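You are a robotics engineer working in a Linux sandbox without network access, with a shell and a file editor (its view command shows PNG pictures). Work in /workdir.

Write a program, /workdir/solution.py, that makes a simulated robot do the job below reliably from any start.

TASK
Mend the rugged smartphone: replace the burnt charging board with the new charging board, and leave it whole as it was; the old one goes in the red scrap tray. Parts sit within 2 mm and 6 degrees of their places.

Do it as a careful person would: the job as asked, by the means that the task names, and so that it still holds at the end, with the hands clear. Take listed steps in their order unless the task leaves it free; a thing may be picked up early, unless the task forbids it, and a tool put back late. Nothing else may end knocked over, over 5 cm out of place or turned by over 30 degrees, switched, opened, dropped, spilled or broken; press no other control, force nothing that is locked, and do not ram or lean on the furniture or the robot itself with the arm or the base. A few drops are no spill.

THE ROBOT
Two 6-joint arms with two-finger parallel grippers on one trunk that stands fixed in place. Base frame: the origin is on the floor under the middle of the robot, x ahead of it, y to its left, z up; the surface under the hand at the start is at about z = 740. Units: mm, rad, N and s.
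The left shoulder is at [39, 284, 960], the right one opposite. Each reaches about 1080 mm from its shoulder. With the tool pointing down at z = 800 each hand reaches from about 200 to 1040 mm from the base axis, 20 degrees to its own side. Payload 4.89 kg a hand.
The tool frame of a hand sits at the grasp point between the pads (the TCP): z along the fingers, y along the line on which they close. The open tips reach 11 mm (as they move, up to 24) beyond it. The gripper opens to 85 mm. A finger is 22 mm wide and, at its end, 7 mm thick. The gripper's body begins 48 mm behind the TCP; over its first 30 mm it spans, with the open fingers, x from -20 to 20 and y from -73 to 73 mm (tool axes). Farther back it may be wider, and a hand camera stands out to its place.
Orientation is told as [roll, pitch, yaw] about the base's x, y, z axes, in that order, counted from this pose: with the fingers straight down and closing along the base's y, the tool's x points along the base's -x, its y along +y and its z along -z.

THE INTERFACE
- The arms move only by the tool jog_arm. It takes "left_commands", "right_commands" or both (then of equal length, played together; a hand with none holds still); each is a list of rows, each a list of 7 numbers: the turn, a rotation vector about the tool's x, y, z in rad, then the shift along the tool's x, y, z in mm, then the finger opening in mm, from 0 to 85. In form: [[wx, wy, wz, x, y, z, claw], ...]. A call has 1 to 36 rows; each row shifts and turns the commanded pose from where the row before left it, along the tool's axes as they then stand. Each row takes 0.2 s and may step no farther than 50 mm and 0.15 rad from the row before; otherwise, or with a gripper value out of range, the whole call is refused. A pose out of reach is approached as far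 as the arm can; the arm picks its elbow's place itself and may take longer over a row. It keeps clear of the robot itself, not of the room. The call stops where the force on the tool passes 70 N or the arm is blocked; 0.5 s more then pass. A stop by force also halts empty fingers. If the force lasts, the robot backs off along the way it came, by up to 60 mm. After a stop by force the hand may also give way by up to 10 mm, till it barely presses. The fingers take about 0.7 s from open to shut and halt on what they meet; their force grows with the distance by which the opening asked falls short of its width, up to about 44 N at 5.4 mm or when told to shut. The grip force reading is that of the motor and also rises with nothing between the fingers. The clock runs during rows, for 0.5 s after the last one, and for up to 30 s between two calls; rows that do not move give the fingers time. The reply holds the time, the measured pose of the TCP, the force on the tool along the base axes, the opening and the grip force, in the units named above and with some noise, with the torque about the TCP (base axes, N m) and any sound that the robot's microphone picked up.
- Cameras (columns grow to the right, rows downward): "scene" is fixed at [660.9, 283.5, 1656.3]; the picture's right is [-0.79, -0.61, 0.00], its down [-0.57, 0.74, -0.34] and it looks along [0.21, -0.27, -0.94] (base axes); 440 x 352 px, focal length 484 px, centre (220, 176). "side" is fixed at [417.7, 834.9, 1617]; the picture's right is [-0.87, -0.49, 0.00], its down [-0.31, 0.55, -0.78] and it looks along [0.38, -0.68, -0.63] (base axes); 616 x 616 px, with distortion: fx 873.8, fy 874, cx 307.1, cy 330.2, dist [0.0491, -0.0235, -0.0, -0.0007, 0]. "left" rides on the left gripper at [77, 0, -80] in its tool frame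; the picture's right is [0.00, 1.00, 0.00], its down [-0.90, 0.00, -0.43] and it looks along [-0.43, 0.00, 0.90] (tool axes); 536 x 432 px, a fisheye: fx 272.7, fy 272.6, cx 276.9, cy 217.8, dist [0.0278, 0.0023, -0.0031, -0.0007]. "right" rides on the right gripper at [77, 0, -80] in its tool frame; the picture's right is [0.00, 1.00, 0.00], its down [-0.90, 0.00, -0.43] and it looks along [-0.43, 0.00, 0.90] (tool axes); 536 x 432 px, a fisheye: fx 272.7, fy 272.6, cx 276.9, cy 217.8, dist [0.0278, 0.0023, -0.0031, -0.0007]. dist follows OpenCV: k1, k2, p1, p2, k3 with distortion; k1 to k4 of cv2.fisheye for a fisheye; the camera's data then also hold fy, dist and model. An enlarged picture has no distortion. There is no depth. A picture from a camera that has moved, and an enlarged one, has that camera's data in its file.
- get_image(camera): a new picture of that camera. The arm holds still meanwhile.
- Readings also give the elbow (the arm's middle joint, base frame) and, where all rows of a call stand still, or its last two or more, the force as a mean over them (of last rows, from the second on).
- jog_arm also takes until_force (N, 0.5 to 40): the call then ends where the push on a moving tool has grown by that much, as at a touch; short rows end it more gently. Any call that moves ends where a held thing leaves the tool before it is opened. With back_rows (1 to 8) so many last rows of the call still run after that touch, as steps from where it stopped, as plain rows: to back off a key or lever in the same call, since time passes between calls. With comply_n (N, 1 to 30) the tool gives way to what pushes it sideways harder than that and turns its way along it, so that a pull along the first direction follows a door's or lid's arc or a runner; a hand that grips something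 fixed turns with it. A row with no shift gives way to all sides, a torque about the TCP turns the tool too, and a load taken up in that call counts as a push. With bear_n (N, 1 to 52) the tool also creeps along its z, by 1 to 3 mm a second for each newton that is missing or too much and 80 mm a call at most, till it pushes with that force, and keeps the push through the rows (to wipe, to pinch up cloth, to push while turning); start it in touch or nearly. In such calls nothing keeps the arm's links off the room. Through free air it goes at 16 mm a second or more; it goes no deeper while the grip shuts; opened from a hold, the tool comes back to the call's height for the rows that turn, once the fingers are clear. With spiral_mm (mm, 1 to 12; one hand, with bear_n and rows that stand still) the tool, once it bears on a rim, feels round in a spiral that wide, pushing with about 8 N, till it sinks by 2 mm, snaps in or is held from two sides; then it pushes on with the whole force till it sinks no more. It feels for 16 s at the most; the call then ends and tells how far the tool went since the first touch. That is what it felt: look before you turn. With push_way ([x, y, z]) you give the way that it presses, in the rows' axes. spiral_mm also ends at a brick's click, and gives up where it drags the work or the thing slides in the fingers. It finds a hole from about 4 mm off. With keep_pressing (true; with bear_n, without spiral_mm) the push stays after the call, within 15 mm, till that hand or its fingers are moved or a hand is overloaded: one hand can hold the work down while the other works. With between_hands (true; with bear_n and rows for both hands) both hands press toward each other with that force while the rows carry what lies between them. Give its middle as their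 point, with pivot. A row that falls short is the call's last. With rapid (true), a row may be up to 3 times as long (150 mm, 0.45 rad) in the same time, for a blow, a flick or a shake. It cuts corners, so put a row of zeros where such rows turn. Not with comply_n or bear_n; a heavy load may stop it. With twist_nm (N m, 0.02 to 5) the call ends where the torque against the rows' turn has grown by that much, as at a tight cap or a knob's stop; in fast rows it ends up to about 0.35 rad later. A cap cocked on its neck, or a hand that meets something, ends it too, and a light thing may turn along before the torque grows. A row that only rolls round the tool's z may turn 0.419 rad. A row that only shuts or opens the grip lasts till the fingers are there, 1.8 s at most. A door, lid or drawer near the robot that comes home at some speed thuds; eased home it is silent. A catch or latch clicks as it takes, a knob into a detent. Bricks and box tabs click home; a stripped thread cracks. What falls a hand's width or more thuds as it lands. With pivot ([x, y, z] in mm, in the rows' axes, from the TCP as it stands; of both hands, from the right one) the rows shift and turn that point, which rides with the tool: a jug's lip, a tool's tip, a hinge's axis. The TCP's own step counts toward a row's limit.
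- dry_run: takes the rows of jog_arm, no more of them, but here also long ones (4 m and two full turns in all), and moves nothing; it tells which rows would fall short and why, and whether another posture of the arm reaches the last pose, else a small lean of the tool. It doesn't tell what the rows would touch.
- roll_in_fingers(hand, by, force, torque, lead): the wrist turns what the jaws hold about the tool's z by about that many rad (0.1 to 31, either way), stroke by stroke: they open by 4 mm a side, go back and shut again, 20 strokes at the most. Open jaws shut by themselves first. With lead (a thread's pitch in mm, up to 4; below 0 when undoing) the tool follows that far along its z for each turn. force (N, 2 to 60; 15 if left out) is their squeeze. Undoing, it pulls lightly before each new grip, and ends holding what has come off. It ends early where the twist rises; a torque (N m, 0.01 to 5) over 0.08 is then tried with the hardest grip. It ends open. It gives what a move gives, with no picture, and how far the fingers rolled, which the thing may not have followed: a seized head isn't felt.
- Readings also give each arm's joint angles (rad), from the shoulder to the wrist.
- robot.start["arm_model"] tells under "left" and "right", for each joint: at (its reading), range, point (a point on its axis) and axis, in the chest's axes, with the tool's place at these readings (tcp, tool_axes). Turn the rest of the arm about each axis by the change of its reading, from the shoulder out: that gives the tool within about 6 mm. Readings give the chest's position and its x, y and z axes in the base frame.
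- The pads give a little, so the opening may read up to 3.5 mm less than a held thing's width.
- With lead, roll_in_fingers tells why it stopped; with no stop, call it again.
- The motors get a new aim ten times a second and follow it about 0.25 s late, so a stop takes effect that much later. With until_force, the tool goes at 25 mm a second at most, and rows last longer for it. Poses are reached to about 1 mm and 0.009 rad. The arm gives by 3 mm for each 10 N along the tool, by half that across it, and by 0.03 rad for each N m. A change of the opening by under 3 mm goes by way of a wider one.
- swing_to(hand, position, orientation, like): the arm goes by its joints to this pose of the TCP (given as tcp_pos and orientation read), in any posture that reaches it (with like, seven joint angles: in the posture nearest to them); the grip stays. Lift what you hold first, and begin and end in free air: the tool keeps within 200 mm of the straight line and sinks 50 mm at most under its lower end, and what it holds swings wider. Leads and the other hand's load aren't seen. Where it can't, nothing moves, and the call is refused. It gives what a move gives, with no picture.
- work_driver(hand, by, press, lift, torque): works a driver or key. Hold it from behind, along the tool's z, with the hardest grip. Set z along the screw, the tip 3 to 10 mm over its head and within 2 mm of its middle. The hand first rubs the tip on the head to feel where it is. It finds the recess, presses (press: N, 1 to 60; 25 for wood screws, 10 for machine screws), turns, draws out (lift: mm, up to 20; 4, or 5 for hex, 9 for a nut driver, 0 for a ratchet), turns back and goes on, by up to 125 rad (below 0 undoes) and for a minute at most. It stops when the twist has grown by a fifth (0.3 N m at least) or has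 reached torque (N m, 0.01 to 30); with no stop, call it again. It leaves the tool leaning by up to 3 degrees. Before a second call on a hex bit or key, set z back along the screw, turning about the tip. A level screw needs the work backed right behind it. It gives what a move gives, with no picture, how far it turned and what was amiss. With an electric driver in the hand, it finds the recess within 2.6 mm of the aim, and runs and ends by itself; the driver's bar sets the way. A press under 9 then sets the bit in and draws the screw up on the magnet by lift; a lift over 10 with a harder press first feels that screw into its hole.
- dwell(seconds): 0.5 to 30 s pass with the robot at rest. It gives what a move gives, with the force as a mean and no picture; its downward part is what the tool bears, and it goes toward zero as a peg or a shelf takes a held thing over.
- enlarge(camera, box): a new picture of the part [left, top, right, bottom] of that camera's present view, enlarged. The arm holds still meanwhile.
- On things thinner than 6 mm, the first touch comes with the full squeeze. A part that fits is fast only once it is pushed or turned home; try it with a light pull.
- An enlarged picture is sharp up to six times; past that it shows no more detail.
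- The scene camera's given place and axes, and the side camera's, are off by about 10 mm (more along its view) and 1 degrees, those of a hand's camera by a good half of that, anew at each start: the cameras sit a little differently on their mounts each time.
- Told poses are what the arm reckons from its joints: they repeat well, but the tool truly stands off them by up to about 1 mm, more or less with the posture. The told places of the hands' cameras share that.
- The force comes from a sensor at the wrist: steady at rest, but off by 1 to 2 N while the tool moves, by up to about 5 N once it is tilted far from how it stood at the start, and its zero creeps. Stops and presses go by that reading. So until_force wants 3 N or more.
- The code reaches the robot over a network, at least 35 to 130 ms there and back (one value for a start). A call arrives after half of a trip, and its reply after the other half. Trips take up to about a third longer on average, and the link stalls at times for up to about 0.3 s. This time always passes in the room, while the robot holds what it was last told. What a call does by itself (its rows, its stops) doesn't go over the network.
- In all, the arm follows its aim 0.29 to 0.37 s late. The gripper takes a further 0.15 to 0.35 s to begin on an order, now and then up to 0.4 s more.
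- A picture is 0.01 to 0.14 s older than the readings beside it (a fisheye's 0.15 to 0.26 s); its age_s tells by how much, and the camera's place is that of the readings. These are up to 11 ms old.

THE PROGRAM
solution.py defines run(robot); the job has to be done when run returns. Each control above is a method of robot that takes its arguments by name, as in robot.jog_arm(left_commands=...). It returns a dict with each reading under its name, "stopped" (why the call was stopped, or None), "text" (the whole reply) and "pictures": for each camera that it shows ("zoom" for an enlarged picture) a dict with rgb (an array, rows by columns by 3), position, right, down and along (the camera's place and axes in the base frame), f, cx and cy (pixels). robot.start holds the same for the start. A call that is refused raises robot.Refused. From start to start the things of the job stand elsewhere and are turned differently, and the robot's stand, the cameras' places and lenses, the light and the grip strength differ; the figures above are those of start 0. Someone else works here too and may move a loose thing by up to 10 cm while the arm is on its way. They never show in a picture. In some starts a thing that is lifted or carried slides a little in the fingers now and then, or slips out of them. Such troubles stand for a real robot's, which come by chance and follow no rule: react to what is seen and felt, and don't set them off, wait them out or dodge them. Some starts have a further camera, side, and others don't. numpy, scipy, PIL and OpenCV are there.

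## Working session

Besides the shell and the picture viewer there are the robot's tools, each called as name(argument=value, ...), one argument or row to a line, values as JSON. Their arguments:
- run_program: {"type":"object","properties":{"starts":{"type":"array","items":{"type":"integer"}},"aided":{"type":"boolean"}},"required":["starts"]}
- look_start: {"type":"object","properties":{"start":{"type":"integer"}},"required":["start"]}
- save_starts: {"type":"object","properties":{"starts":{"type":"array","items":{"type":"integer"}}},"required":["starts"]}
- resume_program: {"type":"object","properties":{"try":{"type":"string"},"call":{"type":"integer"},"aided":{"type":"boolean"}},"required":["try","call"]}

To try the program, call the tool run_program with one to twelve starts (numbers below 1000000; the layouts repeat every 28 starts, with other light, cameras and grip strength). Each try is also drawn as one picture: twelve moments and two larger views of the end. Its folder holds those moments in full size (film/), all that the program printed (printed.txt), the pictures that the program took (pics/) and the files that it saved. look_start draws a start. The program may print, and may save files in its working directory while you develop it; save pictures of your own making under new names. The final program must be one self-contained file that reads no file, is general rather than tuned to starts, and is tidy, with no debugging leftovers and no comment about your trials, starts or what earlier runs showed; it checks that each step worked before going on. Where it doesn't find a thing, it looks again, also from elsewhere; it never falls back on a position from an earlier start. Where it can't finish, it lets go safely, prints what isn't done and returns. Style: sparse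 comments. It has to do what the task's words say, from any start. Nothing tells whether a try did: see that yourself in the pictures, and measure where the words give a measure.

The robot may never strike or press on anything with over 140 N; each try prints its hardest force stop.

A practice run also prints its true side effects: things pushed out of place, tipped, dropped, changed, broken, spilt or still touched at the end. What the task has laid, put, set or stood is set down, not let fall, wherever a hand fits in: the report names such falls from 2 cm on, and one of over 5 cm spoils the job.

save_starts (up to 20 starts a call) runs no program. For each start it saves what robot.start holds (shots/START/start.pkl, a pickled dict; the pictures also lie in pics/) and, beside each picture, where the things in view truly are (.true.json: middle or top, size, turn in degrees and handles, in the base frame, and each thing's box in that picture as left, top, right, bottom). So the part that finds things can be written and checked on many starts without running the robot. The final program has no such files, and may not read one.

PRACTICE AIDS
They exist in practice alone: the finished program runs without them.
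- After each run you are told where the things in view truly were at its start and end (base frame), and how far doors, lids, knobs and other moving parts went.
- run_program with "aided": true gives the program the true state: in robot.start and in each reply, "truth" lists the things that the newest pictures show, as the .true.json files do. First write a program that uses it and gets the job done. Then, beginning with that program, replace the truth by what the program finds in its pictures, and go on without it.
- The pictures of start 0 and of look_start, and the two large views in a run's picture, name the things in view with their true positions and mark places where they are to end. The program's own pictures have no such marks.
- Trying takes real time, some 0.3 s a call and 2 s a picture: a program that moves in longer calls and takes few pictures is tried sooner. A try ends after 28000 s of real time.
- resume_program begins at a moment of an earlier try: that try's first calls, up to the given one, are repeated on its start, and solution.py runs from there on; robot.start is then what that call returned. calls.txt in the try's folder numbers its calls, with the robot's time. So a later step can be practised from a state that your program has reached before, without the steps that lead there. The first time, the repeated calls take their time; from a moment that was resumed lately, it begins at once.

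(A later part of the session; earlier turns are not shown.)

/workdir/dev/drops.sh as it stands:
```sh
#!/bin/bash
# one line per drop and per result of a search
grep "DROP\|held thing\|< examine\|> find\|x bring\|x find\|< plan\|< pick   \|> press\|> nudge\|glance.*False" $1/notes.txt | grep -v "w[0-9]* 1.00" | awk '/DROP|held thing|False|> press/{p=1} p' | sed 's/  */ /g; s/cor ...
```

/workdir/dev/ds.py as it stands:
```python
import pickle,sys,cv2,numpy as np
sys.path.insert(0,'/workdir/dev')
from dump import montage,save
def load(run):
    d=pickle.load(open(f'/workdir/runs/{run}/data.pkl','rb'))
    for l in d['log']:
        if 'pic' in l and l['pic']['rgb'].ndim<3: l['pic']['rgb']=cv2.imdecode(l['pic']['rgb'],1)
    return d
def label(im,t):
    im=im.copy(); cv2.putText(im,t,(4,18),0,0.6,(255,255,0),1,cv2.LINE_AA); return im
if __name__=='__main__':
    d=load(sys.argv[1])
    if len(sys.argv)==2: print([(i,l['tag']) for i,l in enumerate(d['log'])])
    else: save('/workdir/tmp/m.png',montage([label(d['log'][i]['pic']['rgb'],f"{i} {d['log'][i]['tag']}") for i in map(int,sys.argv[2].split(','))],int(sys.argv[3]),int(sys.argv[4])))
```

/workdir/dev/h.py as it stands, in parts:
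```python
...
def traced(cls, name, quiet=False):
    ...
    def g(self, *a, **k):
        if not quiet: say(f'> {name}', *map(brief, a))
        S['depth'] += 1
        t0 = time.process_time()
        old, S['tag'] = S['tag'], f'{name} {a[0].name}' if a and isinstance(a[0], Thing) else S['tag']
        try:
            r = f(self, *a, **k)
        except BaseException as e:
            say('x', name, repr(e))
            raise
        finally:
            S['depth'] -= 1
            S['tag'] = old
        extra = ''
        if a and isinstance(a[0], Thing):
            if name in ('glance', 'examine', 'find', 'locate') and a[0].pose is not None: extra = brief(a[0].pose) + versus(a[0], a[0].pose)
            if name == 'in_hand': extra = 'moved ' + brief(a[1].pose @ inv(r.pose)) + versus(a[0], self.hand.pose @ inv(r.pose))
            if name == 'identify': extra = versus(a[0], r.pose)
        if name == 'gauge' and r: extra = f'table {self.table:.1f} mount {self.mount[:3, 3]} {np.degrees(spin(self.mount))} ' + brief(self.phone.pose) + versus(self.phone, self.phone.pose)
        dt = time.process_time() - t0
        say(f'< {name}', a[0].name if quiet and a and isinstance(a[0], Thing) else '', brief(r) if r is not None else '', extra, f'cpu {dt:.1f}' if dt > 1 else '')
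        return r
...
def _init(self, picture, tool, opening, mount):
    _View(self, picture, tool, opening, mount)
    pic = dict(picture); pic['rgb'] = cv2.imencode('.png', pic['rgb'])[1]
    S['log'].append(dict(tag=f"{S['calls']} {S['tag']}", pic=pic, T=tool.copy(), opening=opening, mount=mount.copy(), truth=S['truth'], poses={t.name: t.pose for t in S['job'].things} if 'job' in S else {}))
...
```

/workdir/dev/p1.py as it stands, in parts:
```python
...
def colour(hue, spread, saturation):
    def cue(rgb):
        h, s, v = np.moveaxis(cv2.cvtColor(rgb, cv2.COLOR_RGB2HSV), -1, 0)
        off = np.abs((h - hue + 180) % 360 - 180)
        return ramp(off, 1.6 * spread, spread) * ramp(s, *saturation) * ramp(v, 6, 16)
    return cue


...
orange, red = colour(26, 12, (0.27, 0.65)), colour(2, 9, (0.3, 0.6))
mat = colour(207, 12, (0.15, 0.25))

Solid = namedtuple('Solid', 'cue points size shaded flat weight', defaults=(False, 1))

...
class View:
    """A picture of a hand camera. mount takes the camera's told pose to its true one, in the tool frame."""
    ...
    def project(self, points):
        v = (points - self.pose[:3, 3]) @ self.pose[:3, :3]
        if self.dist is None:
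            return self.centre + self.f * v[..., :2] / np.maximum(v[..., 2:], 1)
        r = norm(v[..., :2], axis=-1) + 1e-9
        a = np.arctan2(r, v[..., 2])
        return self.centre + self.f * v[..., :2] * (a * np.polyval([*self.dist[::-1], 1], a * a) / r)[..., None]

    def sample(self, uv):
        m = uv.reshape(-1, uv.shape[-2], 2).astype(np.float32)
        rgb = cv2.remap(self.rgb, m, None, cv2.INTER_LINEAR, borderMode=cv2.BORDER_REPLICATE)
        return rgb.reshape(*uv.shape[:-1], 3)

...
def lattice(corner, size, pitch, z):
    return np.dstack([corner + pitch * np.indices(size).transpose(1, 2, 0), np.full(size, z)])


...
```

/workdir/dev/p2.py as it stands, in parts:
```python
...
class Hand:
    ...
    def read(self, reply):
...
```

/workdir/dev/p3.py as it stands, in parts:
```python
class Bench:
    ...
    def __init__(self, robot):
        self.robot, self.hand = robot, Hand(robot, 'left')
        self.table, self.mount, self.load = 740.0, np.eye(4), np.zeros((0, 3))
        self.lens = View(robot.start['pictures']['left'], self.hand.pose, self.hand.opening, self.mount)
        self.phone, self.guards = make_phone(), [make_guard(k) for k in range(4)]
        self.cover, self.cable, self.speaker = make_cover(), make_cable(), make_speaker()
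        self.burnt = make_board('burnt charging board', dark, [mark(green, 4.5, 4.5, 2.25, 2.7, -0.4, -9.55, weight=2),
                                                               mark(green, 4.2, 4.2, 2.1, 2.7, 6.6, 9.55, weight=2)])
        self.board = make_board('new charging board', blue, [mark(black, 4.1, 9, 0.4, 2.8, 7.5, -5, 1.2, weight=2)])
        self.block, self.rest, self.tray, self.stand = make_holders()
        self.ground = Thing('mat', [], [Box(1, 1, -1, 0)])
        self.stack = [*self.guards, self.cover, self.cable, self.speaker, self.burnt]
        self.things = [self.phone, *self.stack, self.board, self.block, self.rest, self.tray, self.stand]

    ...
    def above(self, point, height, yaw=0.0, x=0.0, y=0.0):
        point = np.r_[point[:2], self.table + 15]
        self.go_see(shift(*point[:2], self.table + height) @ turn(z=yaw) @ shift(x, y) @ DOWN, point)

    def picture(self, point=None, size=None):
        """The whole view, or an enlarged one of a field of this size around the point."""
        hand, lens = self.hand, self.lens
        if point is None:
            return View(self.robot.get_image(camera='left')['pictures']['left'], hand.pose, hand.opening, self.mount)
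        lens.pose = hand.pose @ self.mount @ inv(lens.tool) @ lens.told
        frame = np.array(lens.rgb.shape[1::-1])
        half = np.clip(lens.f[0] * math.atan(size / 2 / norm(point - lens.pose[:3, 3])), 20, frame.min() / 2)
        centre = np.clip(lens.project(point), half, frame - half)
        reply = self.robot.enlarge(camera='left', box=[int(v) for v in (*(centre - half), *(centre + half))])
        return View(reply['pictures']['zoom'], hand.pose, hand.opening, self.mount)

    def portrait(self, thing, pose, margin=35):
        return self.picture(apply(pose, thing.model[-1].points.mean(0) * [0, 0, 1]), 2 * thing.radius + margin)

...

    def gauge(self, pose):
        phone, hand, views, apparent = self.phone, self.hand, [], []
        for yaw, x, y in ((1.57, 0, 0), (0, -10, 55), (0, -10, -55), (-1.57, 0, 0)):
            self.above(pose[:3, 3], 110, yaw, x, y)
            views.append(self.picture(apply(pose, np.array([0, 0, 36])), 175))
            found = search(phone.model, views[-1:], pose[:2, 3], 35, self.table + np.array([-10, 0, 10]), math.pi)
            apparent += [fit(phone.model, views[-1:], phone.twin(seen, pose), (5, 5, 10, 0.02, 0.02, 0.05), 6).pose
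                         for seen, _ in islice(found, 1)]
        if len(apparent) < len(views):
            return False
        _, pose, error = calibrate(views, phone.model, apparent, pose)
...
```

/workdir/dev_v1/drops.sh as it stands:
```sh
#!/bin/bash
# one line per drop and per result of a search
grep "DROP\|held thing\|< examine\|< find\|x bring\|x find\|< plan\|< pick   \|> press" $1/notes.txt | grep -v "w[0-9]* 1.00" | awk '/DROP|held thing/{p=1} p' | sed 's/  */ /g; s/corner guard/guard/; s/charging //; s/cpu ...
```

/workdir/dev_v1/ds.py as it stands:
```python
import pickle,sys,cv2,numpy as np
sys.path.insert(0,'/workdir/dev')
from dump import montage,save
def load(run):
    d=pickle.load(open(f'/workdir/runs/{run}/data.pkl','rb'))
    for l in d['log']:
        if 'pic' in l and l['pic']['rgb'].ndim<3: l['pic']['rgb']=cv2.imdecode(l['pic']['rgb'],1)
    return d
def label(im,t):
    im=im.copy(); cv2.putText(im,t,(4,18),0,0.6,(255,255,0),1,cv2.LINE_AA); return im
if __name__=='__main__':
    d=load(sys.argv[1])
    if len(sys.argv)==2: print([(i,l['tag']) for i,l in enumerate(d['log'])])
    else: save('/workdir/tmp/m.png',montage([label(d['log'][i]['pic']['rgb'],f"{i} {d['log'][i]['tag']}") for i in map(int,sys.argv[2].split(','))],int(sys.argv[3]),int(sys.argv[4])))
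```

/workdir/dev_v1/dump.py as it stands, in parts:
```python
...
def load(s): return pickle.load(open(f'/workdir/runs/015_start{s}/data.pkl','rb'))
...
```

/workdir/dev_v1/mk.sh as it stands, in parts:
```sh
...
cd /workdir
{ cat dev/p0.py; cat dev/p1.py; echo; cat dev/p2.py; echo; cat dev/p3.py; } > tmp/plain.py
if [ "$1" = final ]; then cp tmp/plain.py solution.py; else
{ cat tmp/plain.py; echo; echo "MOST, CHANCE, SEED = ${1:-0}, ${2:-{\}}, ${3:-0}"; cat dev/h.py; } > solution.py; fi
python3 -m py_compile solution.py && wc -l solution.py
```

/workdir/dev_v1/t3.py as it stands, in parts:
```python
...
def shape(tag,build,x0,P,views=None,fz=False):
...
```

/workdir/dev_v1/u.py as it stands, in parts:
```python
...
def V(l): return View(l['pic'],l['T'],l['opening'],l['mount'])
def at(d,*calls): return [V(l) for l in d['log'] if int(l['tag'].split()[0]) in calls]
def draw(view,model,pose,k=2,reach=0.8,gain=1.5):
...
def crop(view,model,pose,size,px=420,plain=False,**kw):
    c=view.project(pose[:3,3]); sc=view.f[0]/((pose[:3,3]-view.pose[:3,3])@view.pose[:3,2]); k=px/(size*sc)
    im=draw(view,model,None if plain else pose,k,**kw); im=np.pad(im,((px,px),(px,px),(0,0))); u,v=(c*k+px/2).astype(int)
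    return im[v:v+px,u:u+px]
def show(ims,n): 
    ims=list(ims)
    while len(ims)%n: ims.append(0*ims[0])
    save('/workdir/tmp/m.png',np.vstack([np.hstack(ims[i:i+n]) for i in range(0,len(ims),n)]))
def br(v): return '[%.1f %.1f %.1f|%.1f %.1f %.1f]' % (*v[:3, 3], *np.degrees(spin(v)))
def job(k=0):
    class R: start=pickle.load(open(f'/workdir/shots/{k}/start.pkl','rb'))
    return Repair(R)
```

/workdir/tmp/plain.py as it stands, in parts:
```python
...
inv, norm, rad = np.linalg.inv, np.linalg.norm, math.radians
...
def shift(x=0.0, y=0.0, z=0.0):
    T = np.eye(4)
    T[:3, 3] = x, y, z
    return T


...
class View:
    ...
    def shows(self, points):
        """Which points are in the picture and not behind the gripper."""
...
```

```bash
cd /workdir; sed -n 135,215p runs/029_start20/notes.txt | grep -v "fit F" | cut -c1-230
```

```text
 158  278.7  405    < deliver    
 160  280.8  409    < glance back cover True [747.6 395.7 750.7|0 -0 0] err [-0.4, 0.7, -0.3] true [748.0, 395.0, 756.0] yaw 0.0 tilt 0 (mine 0 0) 
 160  280.8  409  < bring    
 162  284.3  414  < free_spots link cable ([740.4 28.6 0.0|0 0 0] [824.4 271.6 0.0|0 0 0] [773.4 268.6 0.0|0 0 0])  
 162  284.3  414  > bring link cable P(mat)
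 164  286.9  418    < glance link cable True [780.0 145.5 765.4|-0 -0 0] err [-0.0, 0.5, 0.4] true [780.0, 145.0, 767.0] yaw 0.0 tilt 0 (mine 0 0) 
 164  286.9  418    < plan link cable (G([0.0 0.0 24.6|0 0 0] w10 1.00) P(mat) [740.4 28.6 0.0|0 0 0])  
 164  286.9  418    > pick link cable G([0.0 0.0 24.6|0 0 0] w10 1.00)
 173  299.0  433      . None ['heard: pop'] [779.4, 145.9, 795.9] [-0.6, 0.1, 0.6] 9.9
 173  299.0  433    < pick  G([0.1 0.0 25.2|0 0 0] w10 1.00)  
 173  299.0  433    > deliver link cable G([0.1 0.0 25.2|0 0 0] w10 1.00) P(mat) [740.4 28.6 0.0|0 0 0]
 175  302.3  441      < in_hand link cable G([0.1 -0.3 25.2|0 0 0] w10 1.00) moved [0.0 0.3 0.0|0 -0 0] err [0.2, 0.2, 0.0] true [740.0, 29.0, 781.0] yaw 0.0 tilt 0 (mine 0 0) 
 182  311.5  457      feel link cable True  dz 0.5 before [ 0.16 -0.28] after [ 0.26 -0.48] df [-0.1  0.  -0.4]
 184  314.0  459    < deliver    
 186  316.1  463    < glance link cable True [740.5 28.2 740.4|-0 -0 0] err [0.5, 0.2, 0.4] true [740.0, 28.0, 742.0] yaw 0.0 tilt 0 (mine 0 0) 
 186  316.1  463  < bring    
 188  319.9  468  < free_spots loudspeaker ([788.4 250.6 0.0|0 0 0] [737.4 250.6 0.0|0 0 0] [839.4 250.6 0.0|0 0 0])  
 188  319.9  468  > bring loudspeaker P(mat)
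 190  322.4  472    < glance loudspeaker True [733.7 150.2 764.4|0 0 0] err [-0.3, 0.2, 0.9] true [734.0, 150.0, 766.0] yaw 0.0 tilt 0 (mine 0 0) 
 190  322.4  472    < plan loudspeaker (G([10.7 0.0 24.8|0 0 0] w26 1.00) P(mat) [788.4 250.6 0.0|0 0 0])  
 190  322.4  472    > pick loudspeaker G([10.7 0.0 24.8|0 0 0] w26 1.00)
 200  335.7  485      . None ['heard: pop'] [744.3, 149.9, 795.0] [-1.1, -0.2, -0.2] 25.8
 200  335.7  485    < pick  G([10.7 0.0 25.5|0 -0 0] w26 1.00)  
 200  335.7  485    > deliver loudspeaker G([10.7 0.0 25.5|0 -0 0] w26 1.00) P(mat) [788.4 250.6 0.0|0 0 0]
 200  335.7  485      #### DROP loudspeaker row 4 of 11
 202  339.6  489      x deliver Upset()
 202  339.6  489    > set_aside loudspeaker
 202  339.6  489    < set_aside    
 202  339.6  489    > find loudspeaker [773.4, 211.5, 788.9]
 206  345.6  502      < guesses loudspeaker ([761.4 202.0 755.0|0 0 -0] [784.3 128.4 757.9|0 0 90] [777.3 128.4 757.9|0 0 91] [794.2 150.4 775.4|0 0 0]..)  cpu 4.2
 206  345.6  503      < identify loudspeaker F([761.4 202.0 755.0|-1 -4 -0] sh0.99 sc163)  err [0.3, 0.0, 0.5] true [761.0, 202.0, 757.0] yaw 0.0 tilt 0 (mine -0 4) 
 206  345.6  504      < identify loudspeaker F([783.9 116.5 756.6|-77 76 64] sh0.78 sc49)  !!err [22.9, -83.0, -0.9] true [761.0, 202.0, 757.0] yaw 0.0 tilt 0 (mine 90 100) 
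 206  345.6  505      < identify loudspeaker F([782.0 116.5 756.6|-77 76 64] sh0.79 sc51)  !!err [20.9, -83.0, -0.8] true [761.0, 202.0, 757.0] yaw 0.0 tilt 0 (mine 90 100) 
 206  345.6  505      < identify loudspeaker F([791.8 146.9 770.7|-9 39 -6] sh0.63 sc56)  !!err [32.4, -54.8, 15.6] true [761.0, 202.0, 757.0] yaw 0.0 tilt 0 (mine -3 40) 
 206  345.6  506      < identify loudspeaker F([790.5 142.0 775.1|-19 39 -13] sh0.56 sc32)  !!err [31.1, -59.5, 19.9] true [761.0, 202.0, 757.0] yaw 0.0 tilt 0 (mine -6 43) 
 206  345.6  507      < identify loudspeaker F([790.6 163.4 771.0|-7 50 -4] sh0.56 sc32)  !!err [31.5, -38.4, 15.6] true [761.0, 202.0, 757.0] yaw 0.0 tilt 0 (mine -1 50) 
 206  345.6  508      < identify loudspeaker F([853.1 142.4 758.5|-0 59 -0] sh0.90 sc29)  !!err [94.3, -59.6, 2.7] true [761.0, 202.0, 757.0] yaw 0.0 tilt 0 (mine -0 59) 
 206  345.6  509      < identify loudspeaker F([791.1 155.8 776.3|-27 -75 12] sh0.68 sc43)  !!err [27.7, -45.7, 19.7] true [761.0, 202.0, 757.0] yaw 0.0 tilt 0 (mine -8 79) 
 206  345.6  509      > examine loudspeaker [761.4 202.0 755.0|-1 -4 -0]
 212  368.5  535        < guesses loudspeaker ([761.2 202.2 754.3|0 0 0] [776.7 186.7 774.9|0 0 90] [741.9 182.0 765.3|0 0 90])  cpu 2.3
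 212  368.5  548        < identify loudspeaker F([761.2 202.2 754.3|-0 -1 0] sh0.98 sc248)  err [0.2, 0.3, -0.2] true [761.0, 202.0, 757.0] yaw 0.0 tilt 0 (mine 0 1) cpu 5.6
 212  368.5  548      < examine  F([761.2 202.2 754.3|-0 -1 0] sh0.98 sc248) [761.2 202.2 754.3|-0 -1 0] err [0.2, 0.3, -0.2] true [761.0, 202.0, 757.0] yaw 0.0 tilt 0 (mine 0 1) cpu 7.9
 212  368.5  548    < find   [761.2 202.2 754.3|-0 -1 0] err [0.2, 0.3, -0.2] true [761.0, 202.0, 757.0] yaw 0.0 tilt 0 (mine 0 1) cpu 18.4
 214  381.5  558      < free_spots loudspeaker ([741.2 251.2 0.0|0 0 0] [792.2 254.2 0.0|0 0 0] [690.2 251.2 0.0|0 0 0])  
 214  381.5  559    < plan loudspeaker (G([0.0 0.0 26.9|-0 -0 -90] w12 1.00) P(mat) [741.2 251.2 0.0|0 0 0])  cpu 1.3
 214  381.5  559    > pick loudspeaker G([0.0 0.0 26.9|-0 -0 -90] w12 1.00)
 218  390.6  566      . the force on the tool passed its limit at 70 N (the readings  [760.8, 202.4, 782.5] [-0.1, -1.3, 1.2] 0.0
 220  393.3  567    < pick    
 220  393.3  567    > examine loudspeaker [761.2 202.2 754.3|-0 -1 0]
 226  403.7  581      < guesses loudspeaker ([781.7 186.5 751.4|0 0 90] [776.3 210.3 754.8|0 0 90] [748.8 182.1 765.2|0 0 90])  cpu 1.7
 226  403.7  586      < identify loudspeaker F([744.9 186.2 766.5|68 -68 71] sh0.50 sc32)  !!err [-38.1, -19.3, 9.6] true [783.0, 203.0, 757.0] yaw -1.0 tilt 0 (mine 90 88) cpu 4.6
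 226  403.7  586    < examine   [761.2 202.2 754.3|-0 -1 0] !!err [-21.8, -0.7, -0.2] true [783.0, 203.0, 757.0] yaw -1.0 tilt 0 (mine 0 1) cpu 6.4
 226  403.7  586    > find loudspeaker [761.2, 202.2, 754.3]
 230  416.3  607      < guesses loudspeaker ([782.9 202.7 756.3|0 0 -1] [785.3 204.6 749.3|0 0 2] [780.0 205.1 765.5|0 0 0] [776.2 197.4 777.4|0 0 -1]..)  cpu 4.5
 230  416.3  608      < identify loudspeaker F([782.9 202.7 756.2|-1 2 -1] sh1.00 sc148)  err [-0.0, -0.2, 1.7] true [783.0, 203.0, 757.0] yaw -1.0 tilt 0 (mine -1 2) 
 230  416.3  609      < identify loudspeaker F([782.9 202.7 756.2|-1 2 -1] sh1.00 sc148)  err [-0.0, -0.3, 1.7] true [783.0, 203.0, 757.0] yaw -1.0 tilt 0 (mine -1 2) 
 230  416.3  610      < identify loudspeaker F([782.9 202.7 756.2|-1 2 -1] sh1.00 sc148)  err [-0.0, -0.2, 1.7] true [783.0, 203.0, 757.0] yaw -1.0 tilt 0 (mine -1 2) 
 230  416.3  612      < identify loudspeaker F([782.6 203.4 757.0|6 3 1] sh0.97 sc100)  !!err [-0.3, 0.1, 2.5] true [783.0, 203.0, 757.0] yaw -1.0 tilt 0 (mine 1 6) 
 230  416.3  614      < identify loudspeaker F([795.6 140.5 759.5|-9 35 -6] sh0.64 sc20)  !!err [14.0, -62.2, 4.5] true [783.0, 203.0, 757.0] yaw -1.0 tilt 0 (mine -3 36) 
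 230  416.3  616      < identify loudspeaker F([792.4 179.8 762.9|37 -40 86] sh0.62 sc40)  !!err [9.4, -25.0, 7.6] true [783.0, 203.0, 757.0] yaw -1.0 tilt 0 (mine 91 49) 
 230  416.3  618      < identify loudspeaker F([738.0 124.2 763.5|48 -49 81] sh0.75 sc31)  !!err [-45.0, -81.0, 7.7] true [783.0, 203.0, 757.0] yaw -1.0 tilt 0 (mine 90 62) 
 230  416.3  619      < identify loudspeaker F([843.0 155.9 775.7|4 58 7] sh0.92 sc52)  !!err [62.1, -47.1, 20.0] true [783.0, 203.0, 757.0] yaw -1.0 tilt 0 (mine 4 58) 
 230  416.3  619      > examine loudspeaker [782.9 202.7 756.2|-1 2 -1]
 236  440.0  647        < guesses loudspeaker ([783.5 203.2 754.0|0 0 -1] [783.5 190.0 754.2|0 0 -1] [767.3 208.4 752.2|0 0 90])  cpu 2.3
 236  440.0  660        < identify loudspeaker F([783.6 203.2 754.0|0 -0 -0] sh0.97 sc158)  err [0.5, 0.2, -0.5] true [783.0, 203.0, 757.0] yaw -1.0 tilt 0 (mine -0 1) cpu 5.2
 236  440.0  660      < examine  F([783.6 203.2 754.0|0 -0 -0] sh0.97 sc158) [783.6 203.2 754.0|0 -0 -0] err [0.5, 0.2, -0.5] true [783.0, 203.0, 757.0] yaw -1.0 tilt 0 (mine -0 1) cpu 7.6
 236  440.0  660    < find   [783.6 203.2 754.0|0 -0 -0] err [0.5, 0.2, -0.5] true [783.0, 203.0, 757.0] yaw -1.0 tilt 0 (mine -0 1) cpu 18.9
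 238  452.7  672      < free_spots loudspeaker ([763.6 252.2 0.0|0 0 0] [814.6 255.2 0.0|0 0 0] [712.6 252.2 0.0|0 0 0])  
 238  452.7  672    < plan loudspeaker (G([0.0 0.0 26.9|0 0 90] w12 1.00) P(mat) [763.6 252.2 0.0|0 0 0])  cpu 1.4
 238  452.7  672    > pick loudspeaker G([0.0 0.0 26.9|0 0 90] w12 1.00)
 246  466.2  685    < pick  G([0.0 0.2 26.1|-0 0 90] w12 1.00)  
 246  466.2  685    > deliver loudspeaker G([0.0 0.2 26.1|-0 0 90] w12 1.00) P(mat) [763.6 252.2 0.0|0 0 0]
```

```bash
cd /workdir; sed -n 212,224p runs/029_start20/calls.txt | cut -c1-700; cat > tmp/a.py <<'E'
exec(open('/workdir/dev/u.py').read())
d=load('029_start20'); j=job()
vs=at(d,208,210,212,222,224,226)
show([cv2.resize(draw(v,[],None,1,gain=1.3),(520,520)) for v in vs],3)
for l in d['log']:
    if l['tag'].split()[0] in ('212','222'): print([(t['name'],t.get('centre')) for t in l['truth']])
E
python tmp/a.py
```

```text
212 368.6 s enlarge
213 381.5 s jog_arm
214 381.5 s get_image
215 386.3 s jog_arm
216 387.1 s jog_arm
217 389.2 s jog_arm
218 390.6 s jog_arm
219 392.1 s jog_arm
220 393.3 s jog_arm
221 395.4 s jog_arm
222 395.5 s enlarge
223 399.6 s jog_arm
224 399.6 s enlarge
[('phone battery', [781.0, 150.0, 761.0]), ('charging board', [639.0, 66.0, 753.0]), ('back cover', [748.0, 395.0, 756.0]), ('rugged phone frame', [787.0, 150.0, 763.0]), ('main board', [826.0, 150.0, 761.0]), ('camera module', [828.0, 162.0, 768.0]), ('loudspeaker', [761.0, 202.0, 757.0]), ('link cable', [740.0, 28.0, 742.0]), ('corner guard', [823.0, -20.0, 751.0]), ('corner guard', [821.0, 20.0, 751.0]), ('corner guard', [822.0, -100.0, 751.0]), ('corner guard', [822.0, -61.0, 751.0]), ('burnt charging board', [738.0, 150.0, 762.0]), ('red scrap tray', None), ('spares rest', [639.0, 66.0, 745.0]), ('cover rest', [747.0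, 395.0, 745.0])]
[('phone battery', [781.0, 150.0, 761.0]), ('charging board', [639.0, 66.0, 753.0]), ('back cover', [748.0, 395.0, 756.0]), ('rugged phone frame', [787.0, 150.0, 763.0]), ('main board', [826.0, 150.0, 761.0]), ('camera module', [828.0, 162.0, 768.0]), ('loudspeaker', [783.0, 203.0, 757.0]), ('link cable', [740.0, 28.0, 742.0]), ('corner guard', [823.0, -20.0, 751.0]), ('corner guard', [821.0, 20.0, 751.0]), ('corner guard', [822.0, -100.0, 751.0]), ('corner guard', [822.0, -61.0, 751.0]), ('burnt charging board', [738.0, 150.0, 762.0]), ('red scrap tray', None), ('spares rest', [639.0, 66.0, 745.0]), ('cover rest', [747.0, 395.0, 745.0])]
```

View /workdir/tmp/m.png

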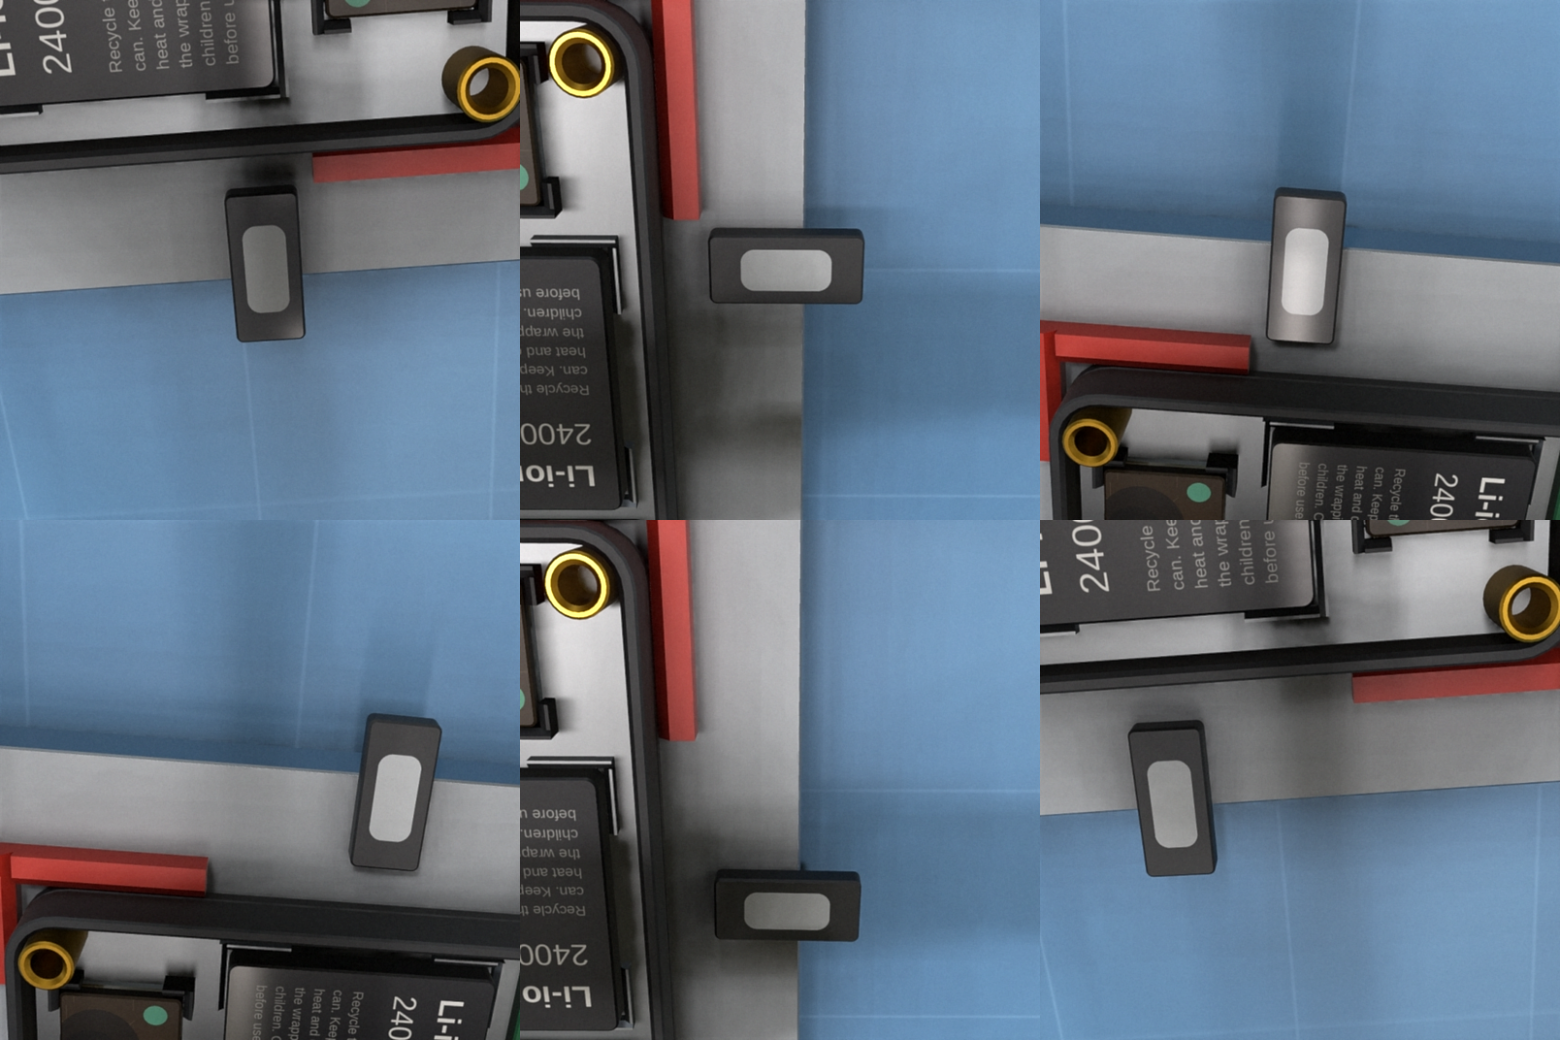

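```bash
cd /workdir; dev/drops.sh runs/029_start6 170 | tail -42 | head -24; grep -n "DROP burnt" -A14 runs/029_start6/notes.txt | cut -c1-220 | tail -16
```

```text
786 < examine F([813.4 74.3 778.6|86 86 -57] sh0.66 sc46) !!err [159.4, 115.0, 22.6] true [654.0, -43.0, 755.0] yaw -34.0 tilt 75 
792 < examine [768.3 49.6 763.4|-127 0 -127] !!err [116.8, 92.6, 8.4] true [654.0, -43.0, 755.0] yaw -34.0 tilt 75 
794 < plan burnt board (G([-5.4 0.0 -22.5|-179 0 14] w26 0.56) P(scrap tray) [0.0 0.0 3.5|163 -76 -0]) 
802 < pick 
808 < examine F([813.6 74.3 778.6|86 86 -57] sh0.62 sc38) !!err [159.6, 115.0, 22.6] true [654.0, -43.0, 755.0] yaw -34.0 tilt 75 
808 > find burnt board [813.6, 74.3, 778.6]
818 < examine [813.6 74.3 778.6|86 86 -57] !!err [159.6, 115.0, 22.6] true [654.0, -43.0, 755.0] yaw -34.0 tilt 75 
824 < examine [813.6 74.3 778.6|86 86 -57] !!err [159.6, 115.0, 22.6] true [654.0, -43.0, 755.0] yaw -34.0 tilt 75 
834 < examine [813.6 74.3 778.6|86 86 -57] !!err [159.6, 115.0, 22.6] true [654.0, -43.0, 755.0] yaw -34.0 tilt 75 
840 < examine [813.6 74.3 778.6|86 86 -57] !!err [159.6, 115.0, 22.6] true [654.0, -43.0, 755.0] yaw -34.0 tilt 75 
850 < examine [813.6 74.3 778.6|86 86 -57] !!err [159.6, 115.0, 22.6] true [654.0, -43.0, 755.0] yaw -34.0 tilt 75 
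856 < examine [813.6 74.3 778.6|86 86 -57] !!err [159.6, 115.0, 22.6] true [654.0, -43.0, 755.0] yaw -34.0 tilt 75 
866 < examine [813.6 74.3 778.6|86 86 -57] !!err [159.6, 115.0, 22.6] true [654.0, -43.0, 755.0] yaw -34.0 tilt 75 
872 < examine [813.6 74.3 778.6|86 86 -57] !!err [159.6, 115.0, 22.6] true [654.0, -43.0, 755.0] yaw -34.0 tilt 75 
882 < examine [813.6 74.3 778.6|86 86 -57] !!err [159.6, 115.0, 22.6] true [654.0, -43.0, 755.0] yaw -34.0 tilt 75 
888 < examine [813.6 74.3 778.6|86 86 -57] !!err [159.6, 115.0, 22.6] true [654.0, -43.0, 755.0] yaw -34.0 tilt 75 
898 < examine [813.6 74.3 778.6|86 86 -57] !!err [159.6, 115.0, 22.6] true [654.0, -43.0, 755.0] yaw -34.0 tilt 75 
904 < examine [813.6 74.3 778.6|86 86 -57] !!err [159.6, 115.0, 22.6] true [654.0, -43.0, 755.0] yaw -34.0 tilt 75 
914 < examine [813.6 74.3 778.6|86 86 -57] !!err [159.6, 115.0, 22.6] true [654.0, -43.0, 755.0] yaw -34.0 tilt 75 
920 < examine [813.6 74.3 778.6|86 86 -57] !!err [159.6, 115.0, 22.6] true [654.0, -43.0, 755.0] yaw -34.0 tilt 75 
930 < examine [813.6 74.3 778.6|86 86 -57] !!err [159.6, 115.0, 22.6] true [654.0, -43.0, 755.0] yaw -34.0 tilt 75 
936 < examine [813.6 74.3 778.6|86 86 -57] !!err [159.6, 115.0, 22.6] true [654.0, -43.0, 755.0] yaw -34.0 tilt 75 
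946 < examine [813.6 74.3 778.6|86 86 -57] !!err [159.6, 115.0, 22.6] true [654.0, -43.0, 755.0] yaw -34.0 tilt 75 
952 < examine [813.6 74.3 778.6|86 86 -57] !!err [159.6, 115.0, 22.6] true [654.0, -43.0, 755.0] yaw -34.0 tilt 75 
--
254: 271  542.9  769      #### DROP burnt charging board row 6 of 12
255- 273  547.3  773      x deliver Upset()
256- 273  547.3  773    > set_aside burnt charging board
257- 273  547.3  773    < set_aside    
258- 273  547.3  773    > find burnt charging board [683.8, -36.4, 779.1]
259- 277  553.0  785      < guesses burnt charging board ([770.5 16.6 768.4|0 0 176] [759.8 27.7 775.2|0 0 -71] [765.4 26.2 763.4|0 0 -55] [668.8 -114.2 760.2|0 0 -36]..)  cpu 5.4
260- 277  553.0  787      < identify burnt charging board F([765.2 18.1 770.6|-108 11 -114] sh0.67 sc15)  !!err [113.7, 61.5, 15.8] true [654.0, -43.0, 755.0] yaw -34.0 tilt 75 (mine -168 85) cpu 1.4
261- 277  553.0  788      < identify burnt charging board F([758.4 30.6 775.8|7 69 22] sh0.79 sc41)  !!err [106.7, 73.9, 21.7] true [654.0, -43.0, 755.0] yaw -34.0 tilt 75 (mine 13 69) cpu 1.5
262- 277  553.0  790      < identify burnt charging board F([763.2 24.6 768.7|45 35 93] sh0.64 sc1)  !!err [111.1, 67.5, 15.3] true [654.0, -43.0, 755.0] yaw -34.0 tilt 75 (mine 106 50) cpu 1.5
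263- 277  553.0  791      < identify burnt charging board F([669.0 -114.3 763.2|-54 -167 -2] sh0.67 sc-7)  !!err [14.9, -71.2, 5.7] true [654.0, -43.0, 755.0] yaw -34.0 tilt 75 (mine -36 175) cpu 1.6
264- 277  553.0  793      < identify burnt charging board F([709.1 -57.9 763.6|-53 -167 -2] sh0.71 sc-2)  !!err [55.0, -14.8, 6.2] true [654.0, -43.0, 755.0] yaw -34.0 tilt 75 (mine -35 175) cpu 1.6
265- 277  553.0  794      < identify burnt charging board F([742.2 29.6 760.0|-79 6 -156] sh0.56 sc6)  !!err [90.2, 72.6, 6.5] true [654.0, -43.0, 755.0] yaw -34.0 tilt 75 (mine -177 54) cpu 1.5
266- 277  553.0  796      < identify burnt charging board F([634.6 -62.1 756.8|25 80 -30] sh0.65 sc5)  !!err [-17.4, -20.5, 2.1] true [654.0, -43.0, 755.0] yaw -34.0 tilt 75 (mine -36 82) cpu 1.6
267- 277  553.0  798      < identify burnt charging board F([623.9 -77.0 756.9|26 80 -29] sh0.59 sc-3)  !!err [-28.1, -35.5, 2.2] true [654.0, -43.0, 755.0] yaw -34.0 tilt 75 (mine -35 82) cpu 1.6
268- 277  553.0  798      > examine burnt charging board [758.4 30.6 775.8|7 69 22]
```

```bash
cd /workdir; cat > tmp/a.py <<'E'
exec(open('/workdir/dev/u.py').read())
d=load('029_start6'); j=job()
p=shift(654,-43,755)
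ims=[]
for l in d['log']:
    c=int(l['tag'].split()[0])
    if c<274: continue
    v=V(l)
    if v.shows(p[None,:3,3])[0]:
        ims.append(label(crop(v,[],p,110,390,plain=True,gain=1.3),l['tag'][:12]))
print(len(ims)); show(ims[:12],4)
print([t for t in d['log'][-1]['truth'] if 'tray' in t['name']], br(d['log'][-1]['poses']['scrap tray']))
E
python tmp/a.py
```

```text
27
[{'name': 'red scrap tray', 'top': [670.0, -71.0, 744.0], 'size': [94.0, 69.0], 'yaw': 55.0}] [669.3 -71.8 739.3|0.0 0.0 54.4]
```

View /workdir/tmp/m.png

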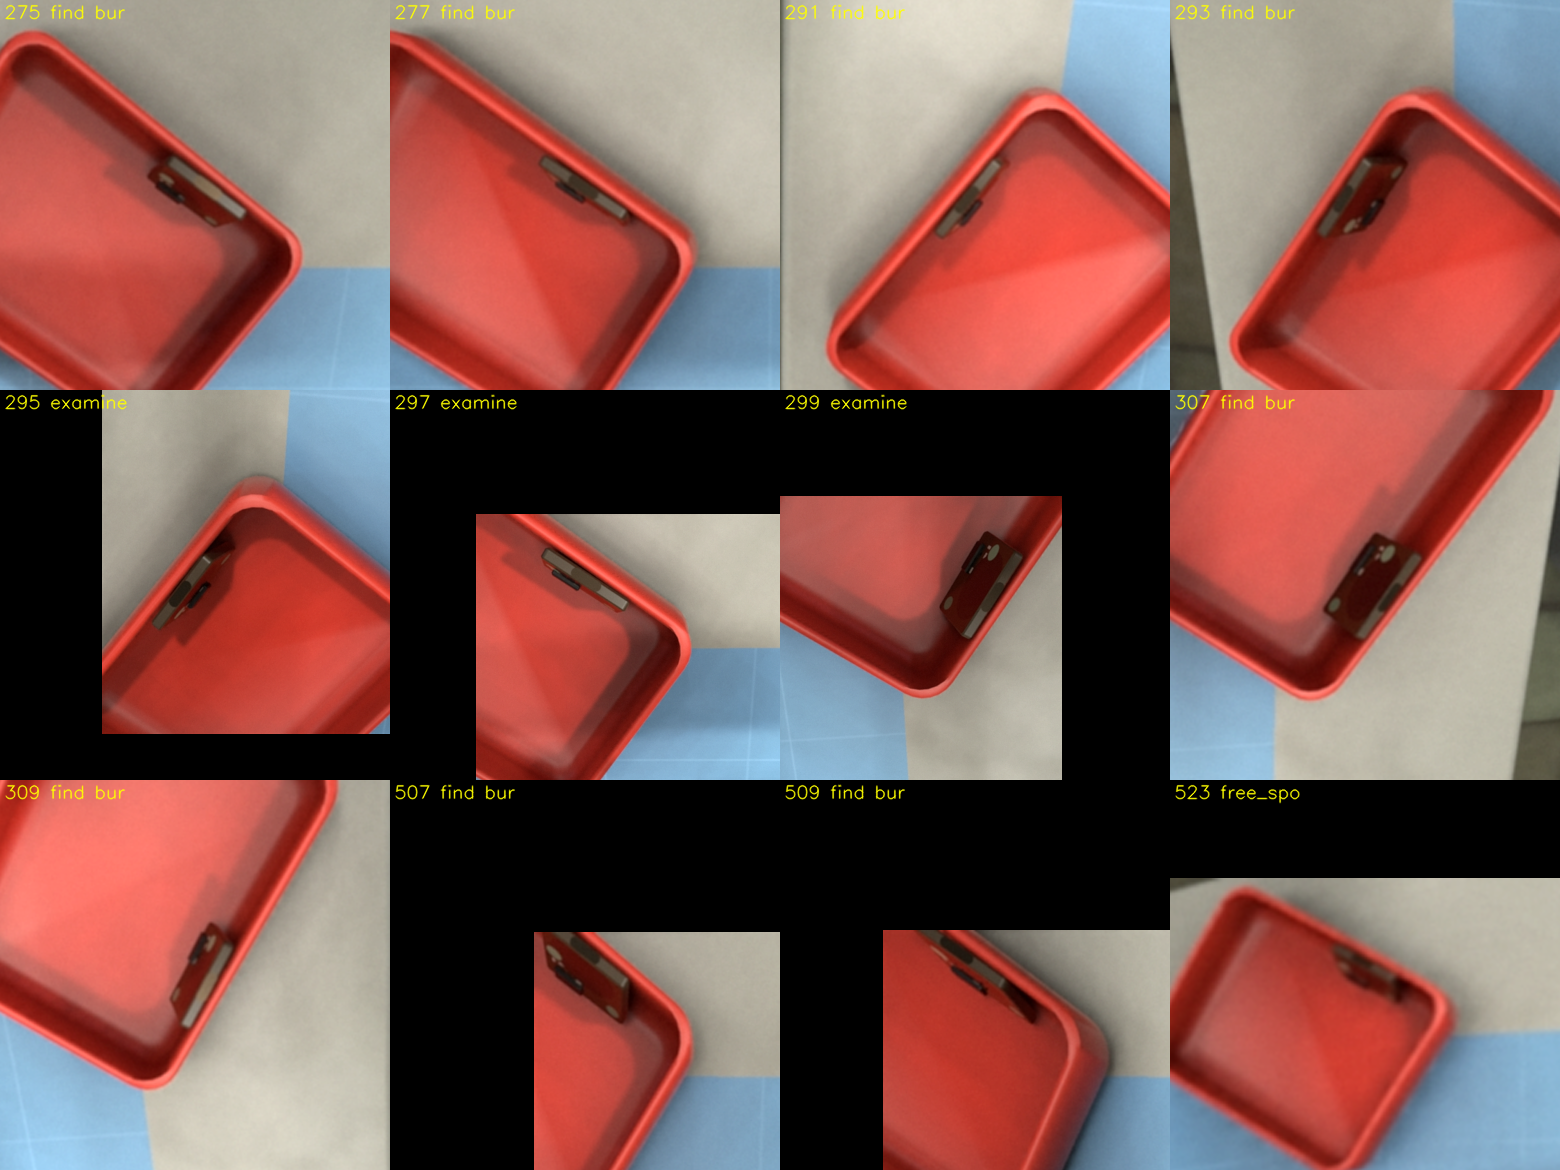

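```bash
cd /workdir; python - <<'E'
import re
p='dev/p3.py'; s=open(p).read()
s=s.replace("""        self.table, self.mount, self.load = 740.0, np.eye(4), np.zeros((0, 3))
""","""        self.table, self.mount, self.gains, self.load = 740.0, np.eye(4), np.ones(3), np.zeros((0, 3))
""")
s=s.replace("""        if point is None:
            return View(self.robot.get_image(camera='left')['pictures']['left'], hand.pose, hand.opening, self.mount)
        lens.pose = hand.pose @ self.mount @ inv(lens.tool) @ lens.told
        frame = np.array(lens.rgb.shape[1::-1])
        half = np.clip(lens.f[0] * math.atan(size / 2 / norm(point - lens.pose[:3, 3])), 20, frame.min() / 2)
        centre = np.clip(lens.project(point), half, frame - half)
        reply = self.robot.enlarge(camera='left', box=[int(v) for v in (*(centre - half), *(centre + half))])
        return View(reply['pictures']['zoom'], hand.pose, hand.opening, self.mount)
""","""        if point is None:
            shot = self.robot.get_image(camera='left')['pictures']['left']
        else:
            lens.pose = hand.pose @ self.mount @ inv(lens.tool) @ lens.told
            frame = np.array(lens.rgb.shape[1::-1])
            half = np.clip(lens.f[0] * math.atan(size / 2 / norm(point - lens.pose[:3, 3])), 20, frame.min() / 2)
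            centre = np.clip(lens.project(point), half, frame - half)
            box = [int(v) for v in (*(centre - half), *(centre + half))]
            shot = self.robot.enlarge(camera='left', box=box)['pictures']['zoom']
        return View({**shot, 'rgb': shot['rgb'] * self.gains}, hand.pose, hand.opening, self.mount)
""")
s=s.replace("""    def gauge(self, pose):
        phone, hand, views, apparent = self.phone, self.hand, [], []
""","""    def balance(self, middle):
        \"\"\"Takes the colour cast out of the pictures to come, with the mat around this point as the sample.\"\"\"
        self.above(middle, 260, 0, -60)
        view, points = self.picture(), lattice(middle[:2] - [130, 200], (20, 40), 10, self.table)
        rgb = view.sample(view.project(points))[view.shows(points)] + 1
        self.gains *= MAT_RGB / np.median(rgb / rgb[:, 1:2], axis=0)

    def gauge(self, pose):
        phone, hand, views, apparent = self.phone, self.hand, [], []
        self.balance(pose[:3, 3])
""")
open(p,'w').write(s)
p='dev/p1.py'; s=open(p).read()
s=s.replace("""mat = colour(207, 12, (0.15, 0.25))
""","""mat = colour(207, 12, (0.15, 0.25))
MAT_RGB = np.array([0.7, 1.0, 1.22])
""")
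open(p,'w').write(s)
p='dev/h.py'; s=open(p).read()
s=s.replace("cv2.imencode('.png', pic['rgb'])[1]","cv2.imencode('.png', np.clip(np.round(pic['rgb']), 0, 255).astype(np.uint8))[1]")
s=s.replace("extra = f'table {self.table:.1f} mount","extra = f'gains {self.gains} table {self.table:.1f} mount")
open(p,'w').write(s)
E
cat > tmp/a.py <<'E'
exec(open('/workdir/dev/u.py').read())
import glob
out=[]
for f in sorted(glob.glob('runs/02[5-9]_*/data.pkl')):
    r=f.split('/')[1]
    d=pickle.load(open(f,'rb'))
    ls=[l for l in d['log'][1:12] if l['pic'].get('model')=='fisheye' and l['poses'].get('phone') is not None]
    if not ls: continue
    row=[]
    for l in ls[:2]:
        l['pic']['rgb']=cv2.imdecode(l['pic']['rgb'],1); view=V(l); middle=l['poses']['phone'][:3,3]
        points=lattice(middle[:2] - [130, 200], (20, 40), 10, 740)
        rgb = view.sample(view.project(points))[view.shows(points)] + 1
        c=np.median(rgb / rgb[:, 1:2], axis=0); row+=[c[0],c[2],np.mean(np.abs(rgb/rgb[:,1:2]-c).max(1)<0.06)]
    print(r,np.array(row),middle); out.append(row)
print(np.median(out,0))
E
python tmp/a.py
```

```text
025_start1 [0.72 1.23 0.69 0.71 1.23 0.69] [836.69  99.57 739.5 ]
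025_start10 [0.78 1.12 0.69 0.77 1.13 0.68] [836.58  99.54 740.  ]
025_start12 [0.77 1.18 0.69 0.75 1.19 0.68] [837.41  50.05 740.85]
025_start15 [0.79 1.16 0.68 0.77 1.17 0.69] [787.16 100.21 740.15]
025_start16 [0.72 1.17 0.69 0.71 1.18 0.65] [837.23 100.22 740.2 ]
025_start18 [0.74 1.14 0.5  0.73 1.14 0.63] [737.22  99.45 739.4 ]
025_start19 [0.8  1.14 0.69 0.78 1.15 0.69] [786.63 100.15 739.45]
025_start2 [0.76 1.2  0.68 0.75 1.21 0.69] [836.93 150.06 739.5 ]
025_start4 [0.77 1.13 0.44 0.77 1.14 0.61] [786.8   50.17 739.05]
025_start5 [0.74 1.14 0.67 0.73 1.15 0.69] [837.18  99.74 739.65]
025_start7 [0.8  1.14 0.62 0.78 1.15 0.6 ] [787.44 150.26 740.1 ]
025_start8 [0.79 1.18 0.65 0.78 1.18 0.68] [786.78 149.2  739.6 ]
027_start0 [0.74 1.21 0.69 0.74 1.21 0.68] [787.01  99.39 740.2 ]
027_start21 [0.74 1.16 0.7  0.73 1.17 0.68] [837.03 199.38 740.15]
027_start7 [0.8  1.14 0.61 0.79 1.14 0.61] [787.37 150.13 739.95]
028_start1 [0.72 1.23 0.7  0.71 1.24 0.68] [836.61  99.6  739.45]
028_start10 [0.78 1.12 0.69 0.77 1.13 0.66] [836.57  99.42 739.9 ]
028_start12 [0.77 1.18 0.69 0.75 1.19 0.68] [837.47  50.05 740.85]
028_start14 [0.75 1.21 0.66 0.73 1.21 0.67] [836.98  99.35 740.1 ]
028_start16 [0.72 1.17 0.69 0.71 1.18 0.65] [837.22 100.24 740.2 ]
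028_start18 [0.74 1.14 0.5  0.73 1.14 0.64] [737.22  99.44 739.4 ]
028_start2 [0.76 1.2  0.7  0.75 1.21 0.67] [836.91 149.96 739.5 ]
028_start23 [0.76 1.13 0.53 0.76 1.13 0.56] [836.97  99.39 739.85]
028_start4 [0.78 1.13 0.44 0.77 1.14 0.62] [786.77  50.27 739.05]
028_start5 [0.74 1.14 0.68 0.73 1.15 0.69] [837.15  99.67 739.7 ]
028_start6 [0.77 1.16 0.67 0.75 1.16 0.66] [836.4   48.8  739.75]
028_start8 [0.79 1.18 0.65 0.78 1.18 0.67] [786.81 149.4  739.5 ]
029_start11 [0.78 1.13 0.67 0.77 1.14 0.65] [786.13  99.75 740.75]
029_start13 [0.77 1.17 0.7  0.76 1.18 0.7 ] [836.82  99.82 739.8 ]
029_start15 [0.79 1.16 0.68 0.77 1.17 0.7 ] [787.19 100.19 740.2 ]
029_start17 [0.78 1.18 0.69 0.77 1.19 0.67] [787.54 149.51 740.4 ]
029_start19 [0.8  1.14 0.67 0.78 1.15 0.68] [786.65 100.32 739.35]
029_start20 [0.77 1.22 0.67 0.75 1.23 0.69] [787.39 150.6  740.45]
029_start24 [0.76 1.15 0.68 0.75 1.16 0.66] [786.28 100.42 739.55]
029_start25 [0.74 1.15 0.7  0.73 1.15 0.7 ] [787.23  -0.56 740.2 ]
029_start26 [0.62 1.34 0.7  0.61 1.34 0.69] [837.03  99.92 739.75]
029_start3 [0.82 1.13 0.43 0.81 1.14 0.57] [837.3   49.59 739.75]
029_start6 [0.77 1.16 0.66 0.75 1.17 0.65] [836.45  48.7  739.75]
029_start9 [0.75 1.17 0.67 0.74 1.18 0.65] [887.25 199.66 740.15]
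[0.77 1.16 0.68 0.75 1.17 0.67]
```

```bash
cd /workdir; sed -i 's/MAT_RGB = np.array(\[0.7, 1.0, 1.22\])/MAT_RGB = np.array([0.76, 1.0, 1.17])/' dev/p1.py; cat dev/mk.sh; dev/mk.sh 0; tail -3 solution.py; grep -n "^MOST\|^CHANCE\|^SEED" solution.py
```

```text
#!/bin/bash
# mk.sh final | mk.sh [MOST] [CHANCE dict] [SEED]
cd /workdir
{ cat dev/p0.py; cat dev/p1.py; echo; cat dev/p2.py; echo; cat dev/p3.py; } > tmp/plain.py
if [ "$1" = final ]; then cp tmp/plain.py solution.py; else
{ cat tmp/plain.py; echo; echo "MOST, CHANCE, SEED = ${1:-0}, ${2:-{\}}, ${3:-0}"; cat dev/h.py; } > solution.py; fi
python3 -m py_compile solution.py && wc -l solution.py
1325 solution.py
    finally:
        print('calls', S['calls'], 't', S['t'], 'cpu', round(time.process_time()), 'drops', S['drops'])
        pickle.dump(dict(log=S['log']), open('data.pkl', 'wb'))
1158:MOST, CHANCE, SEED = 0, {}, 0
```

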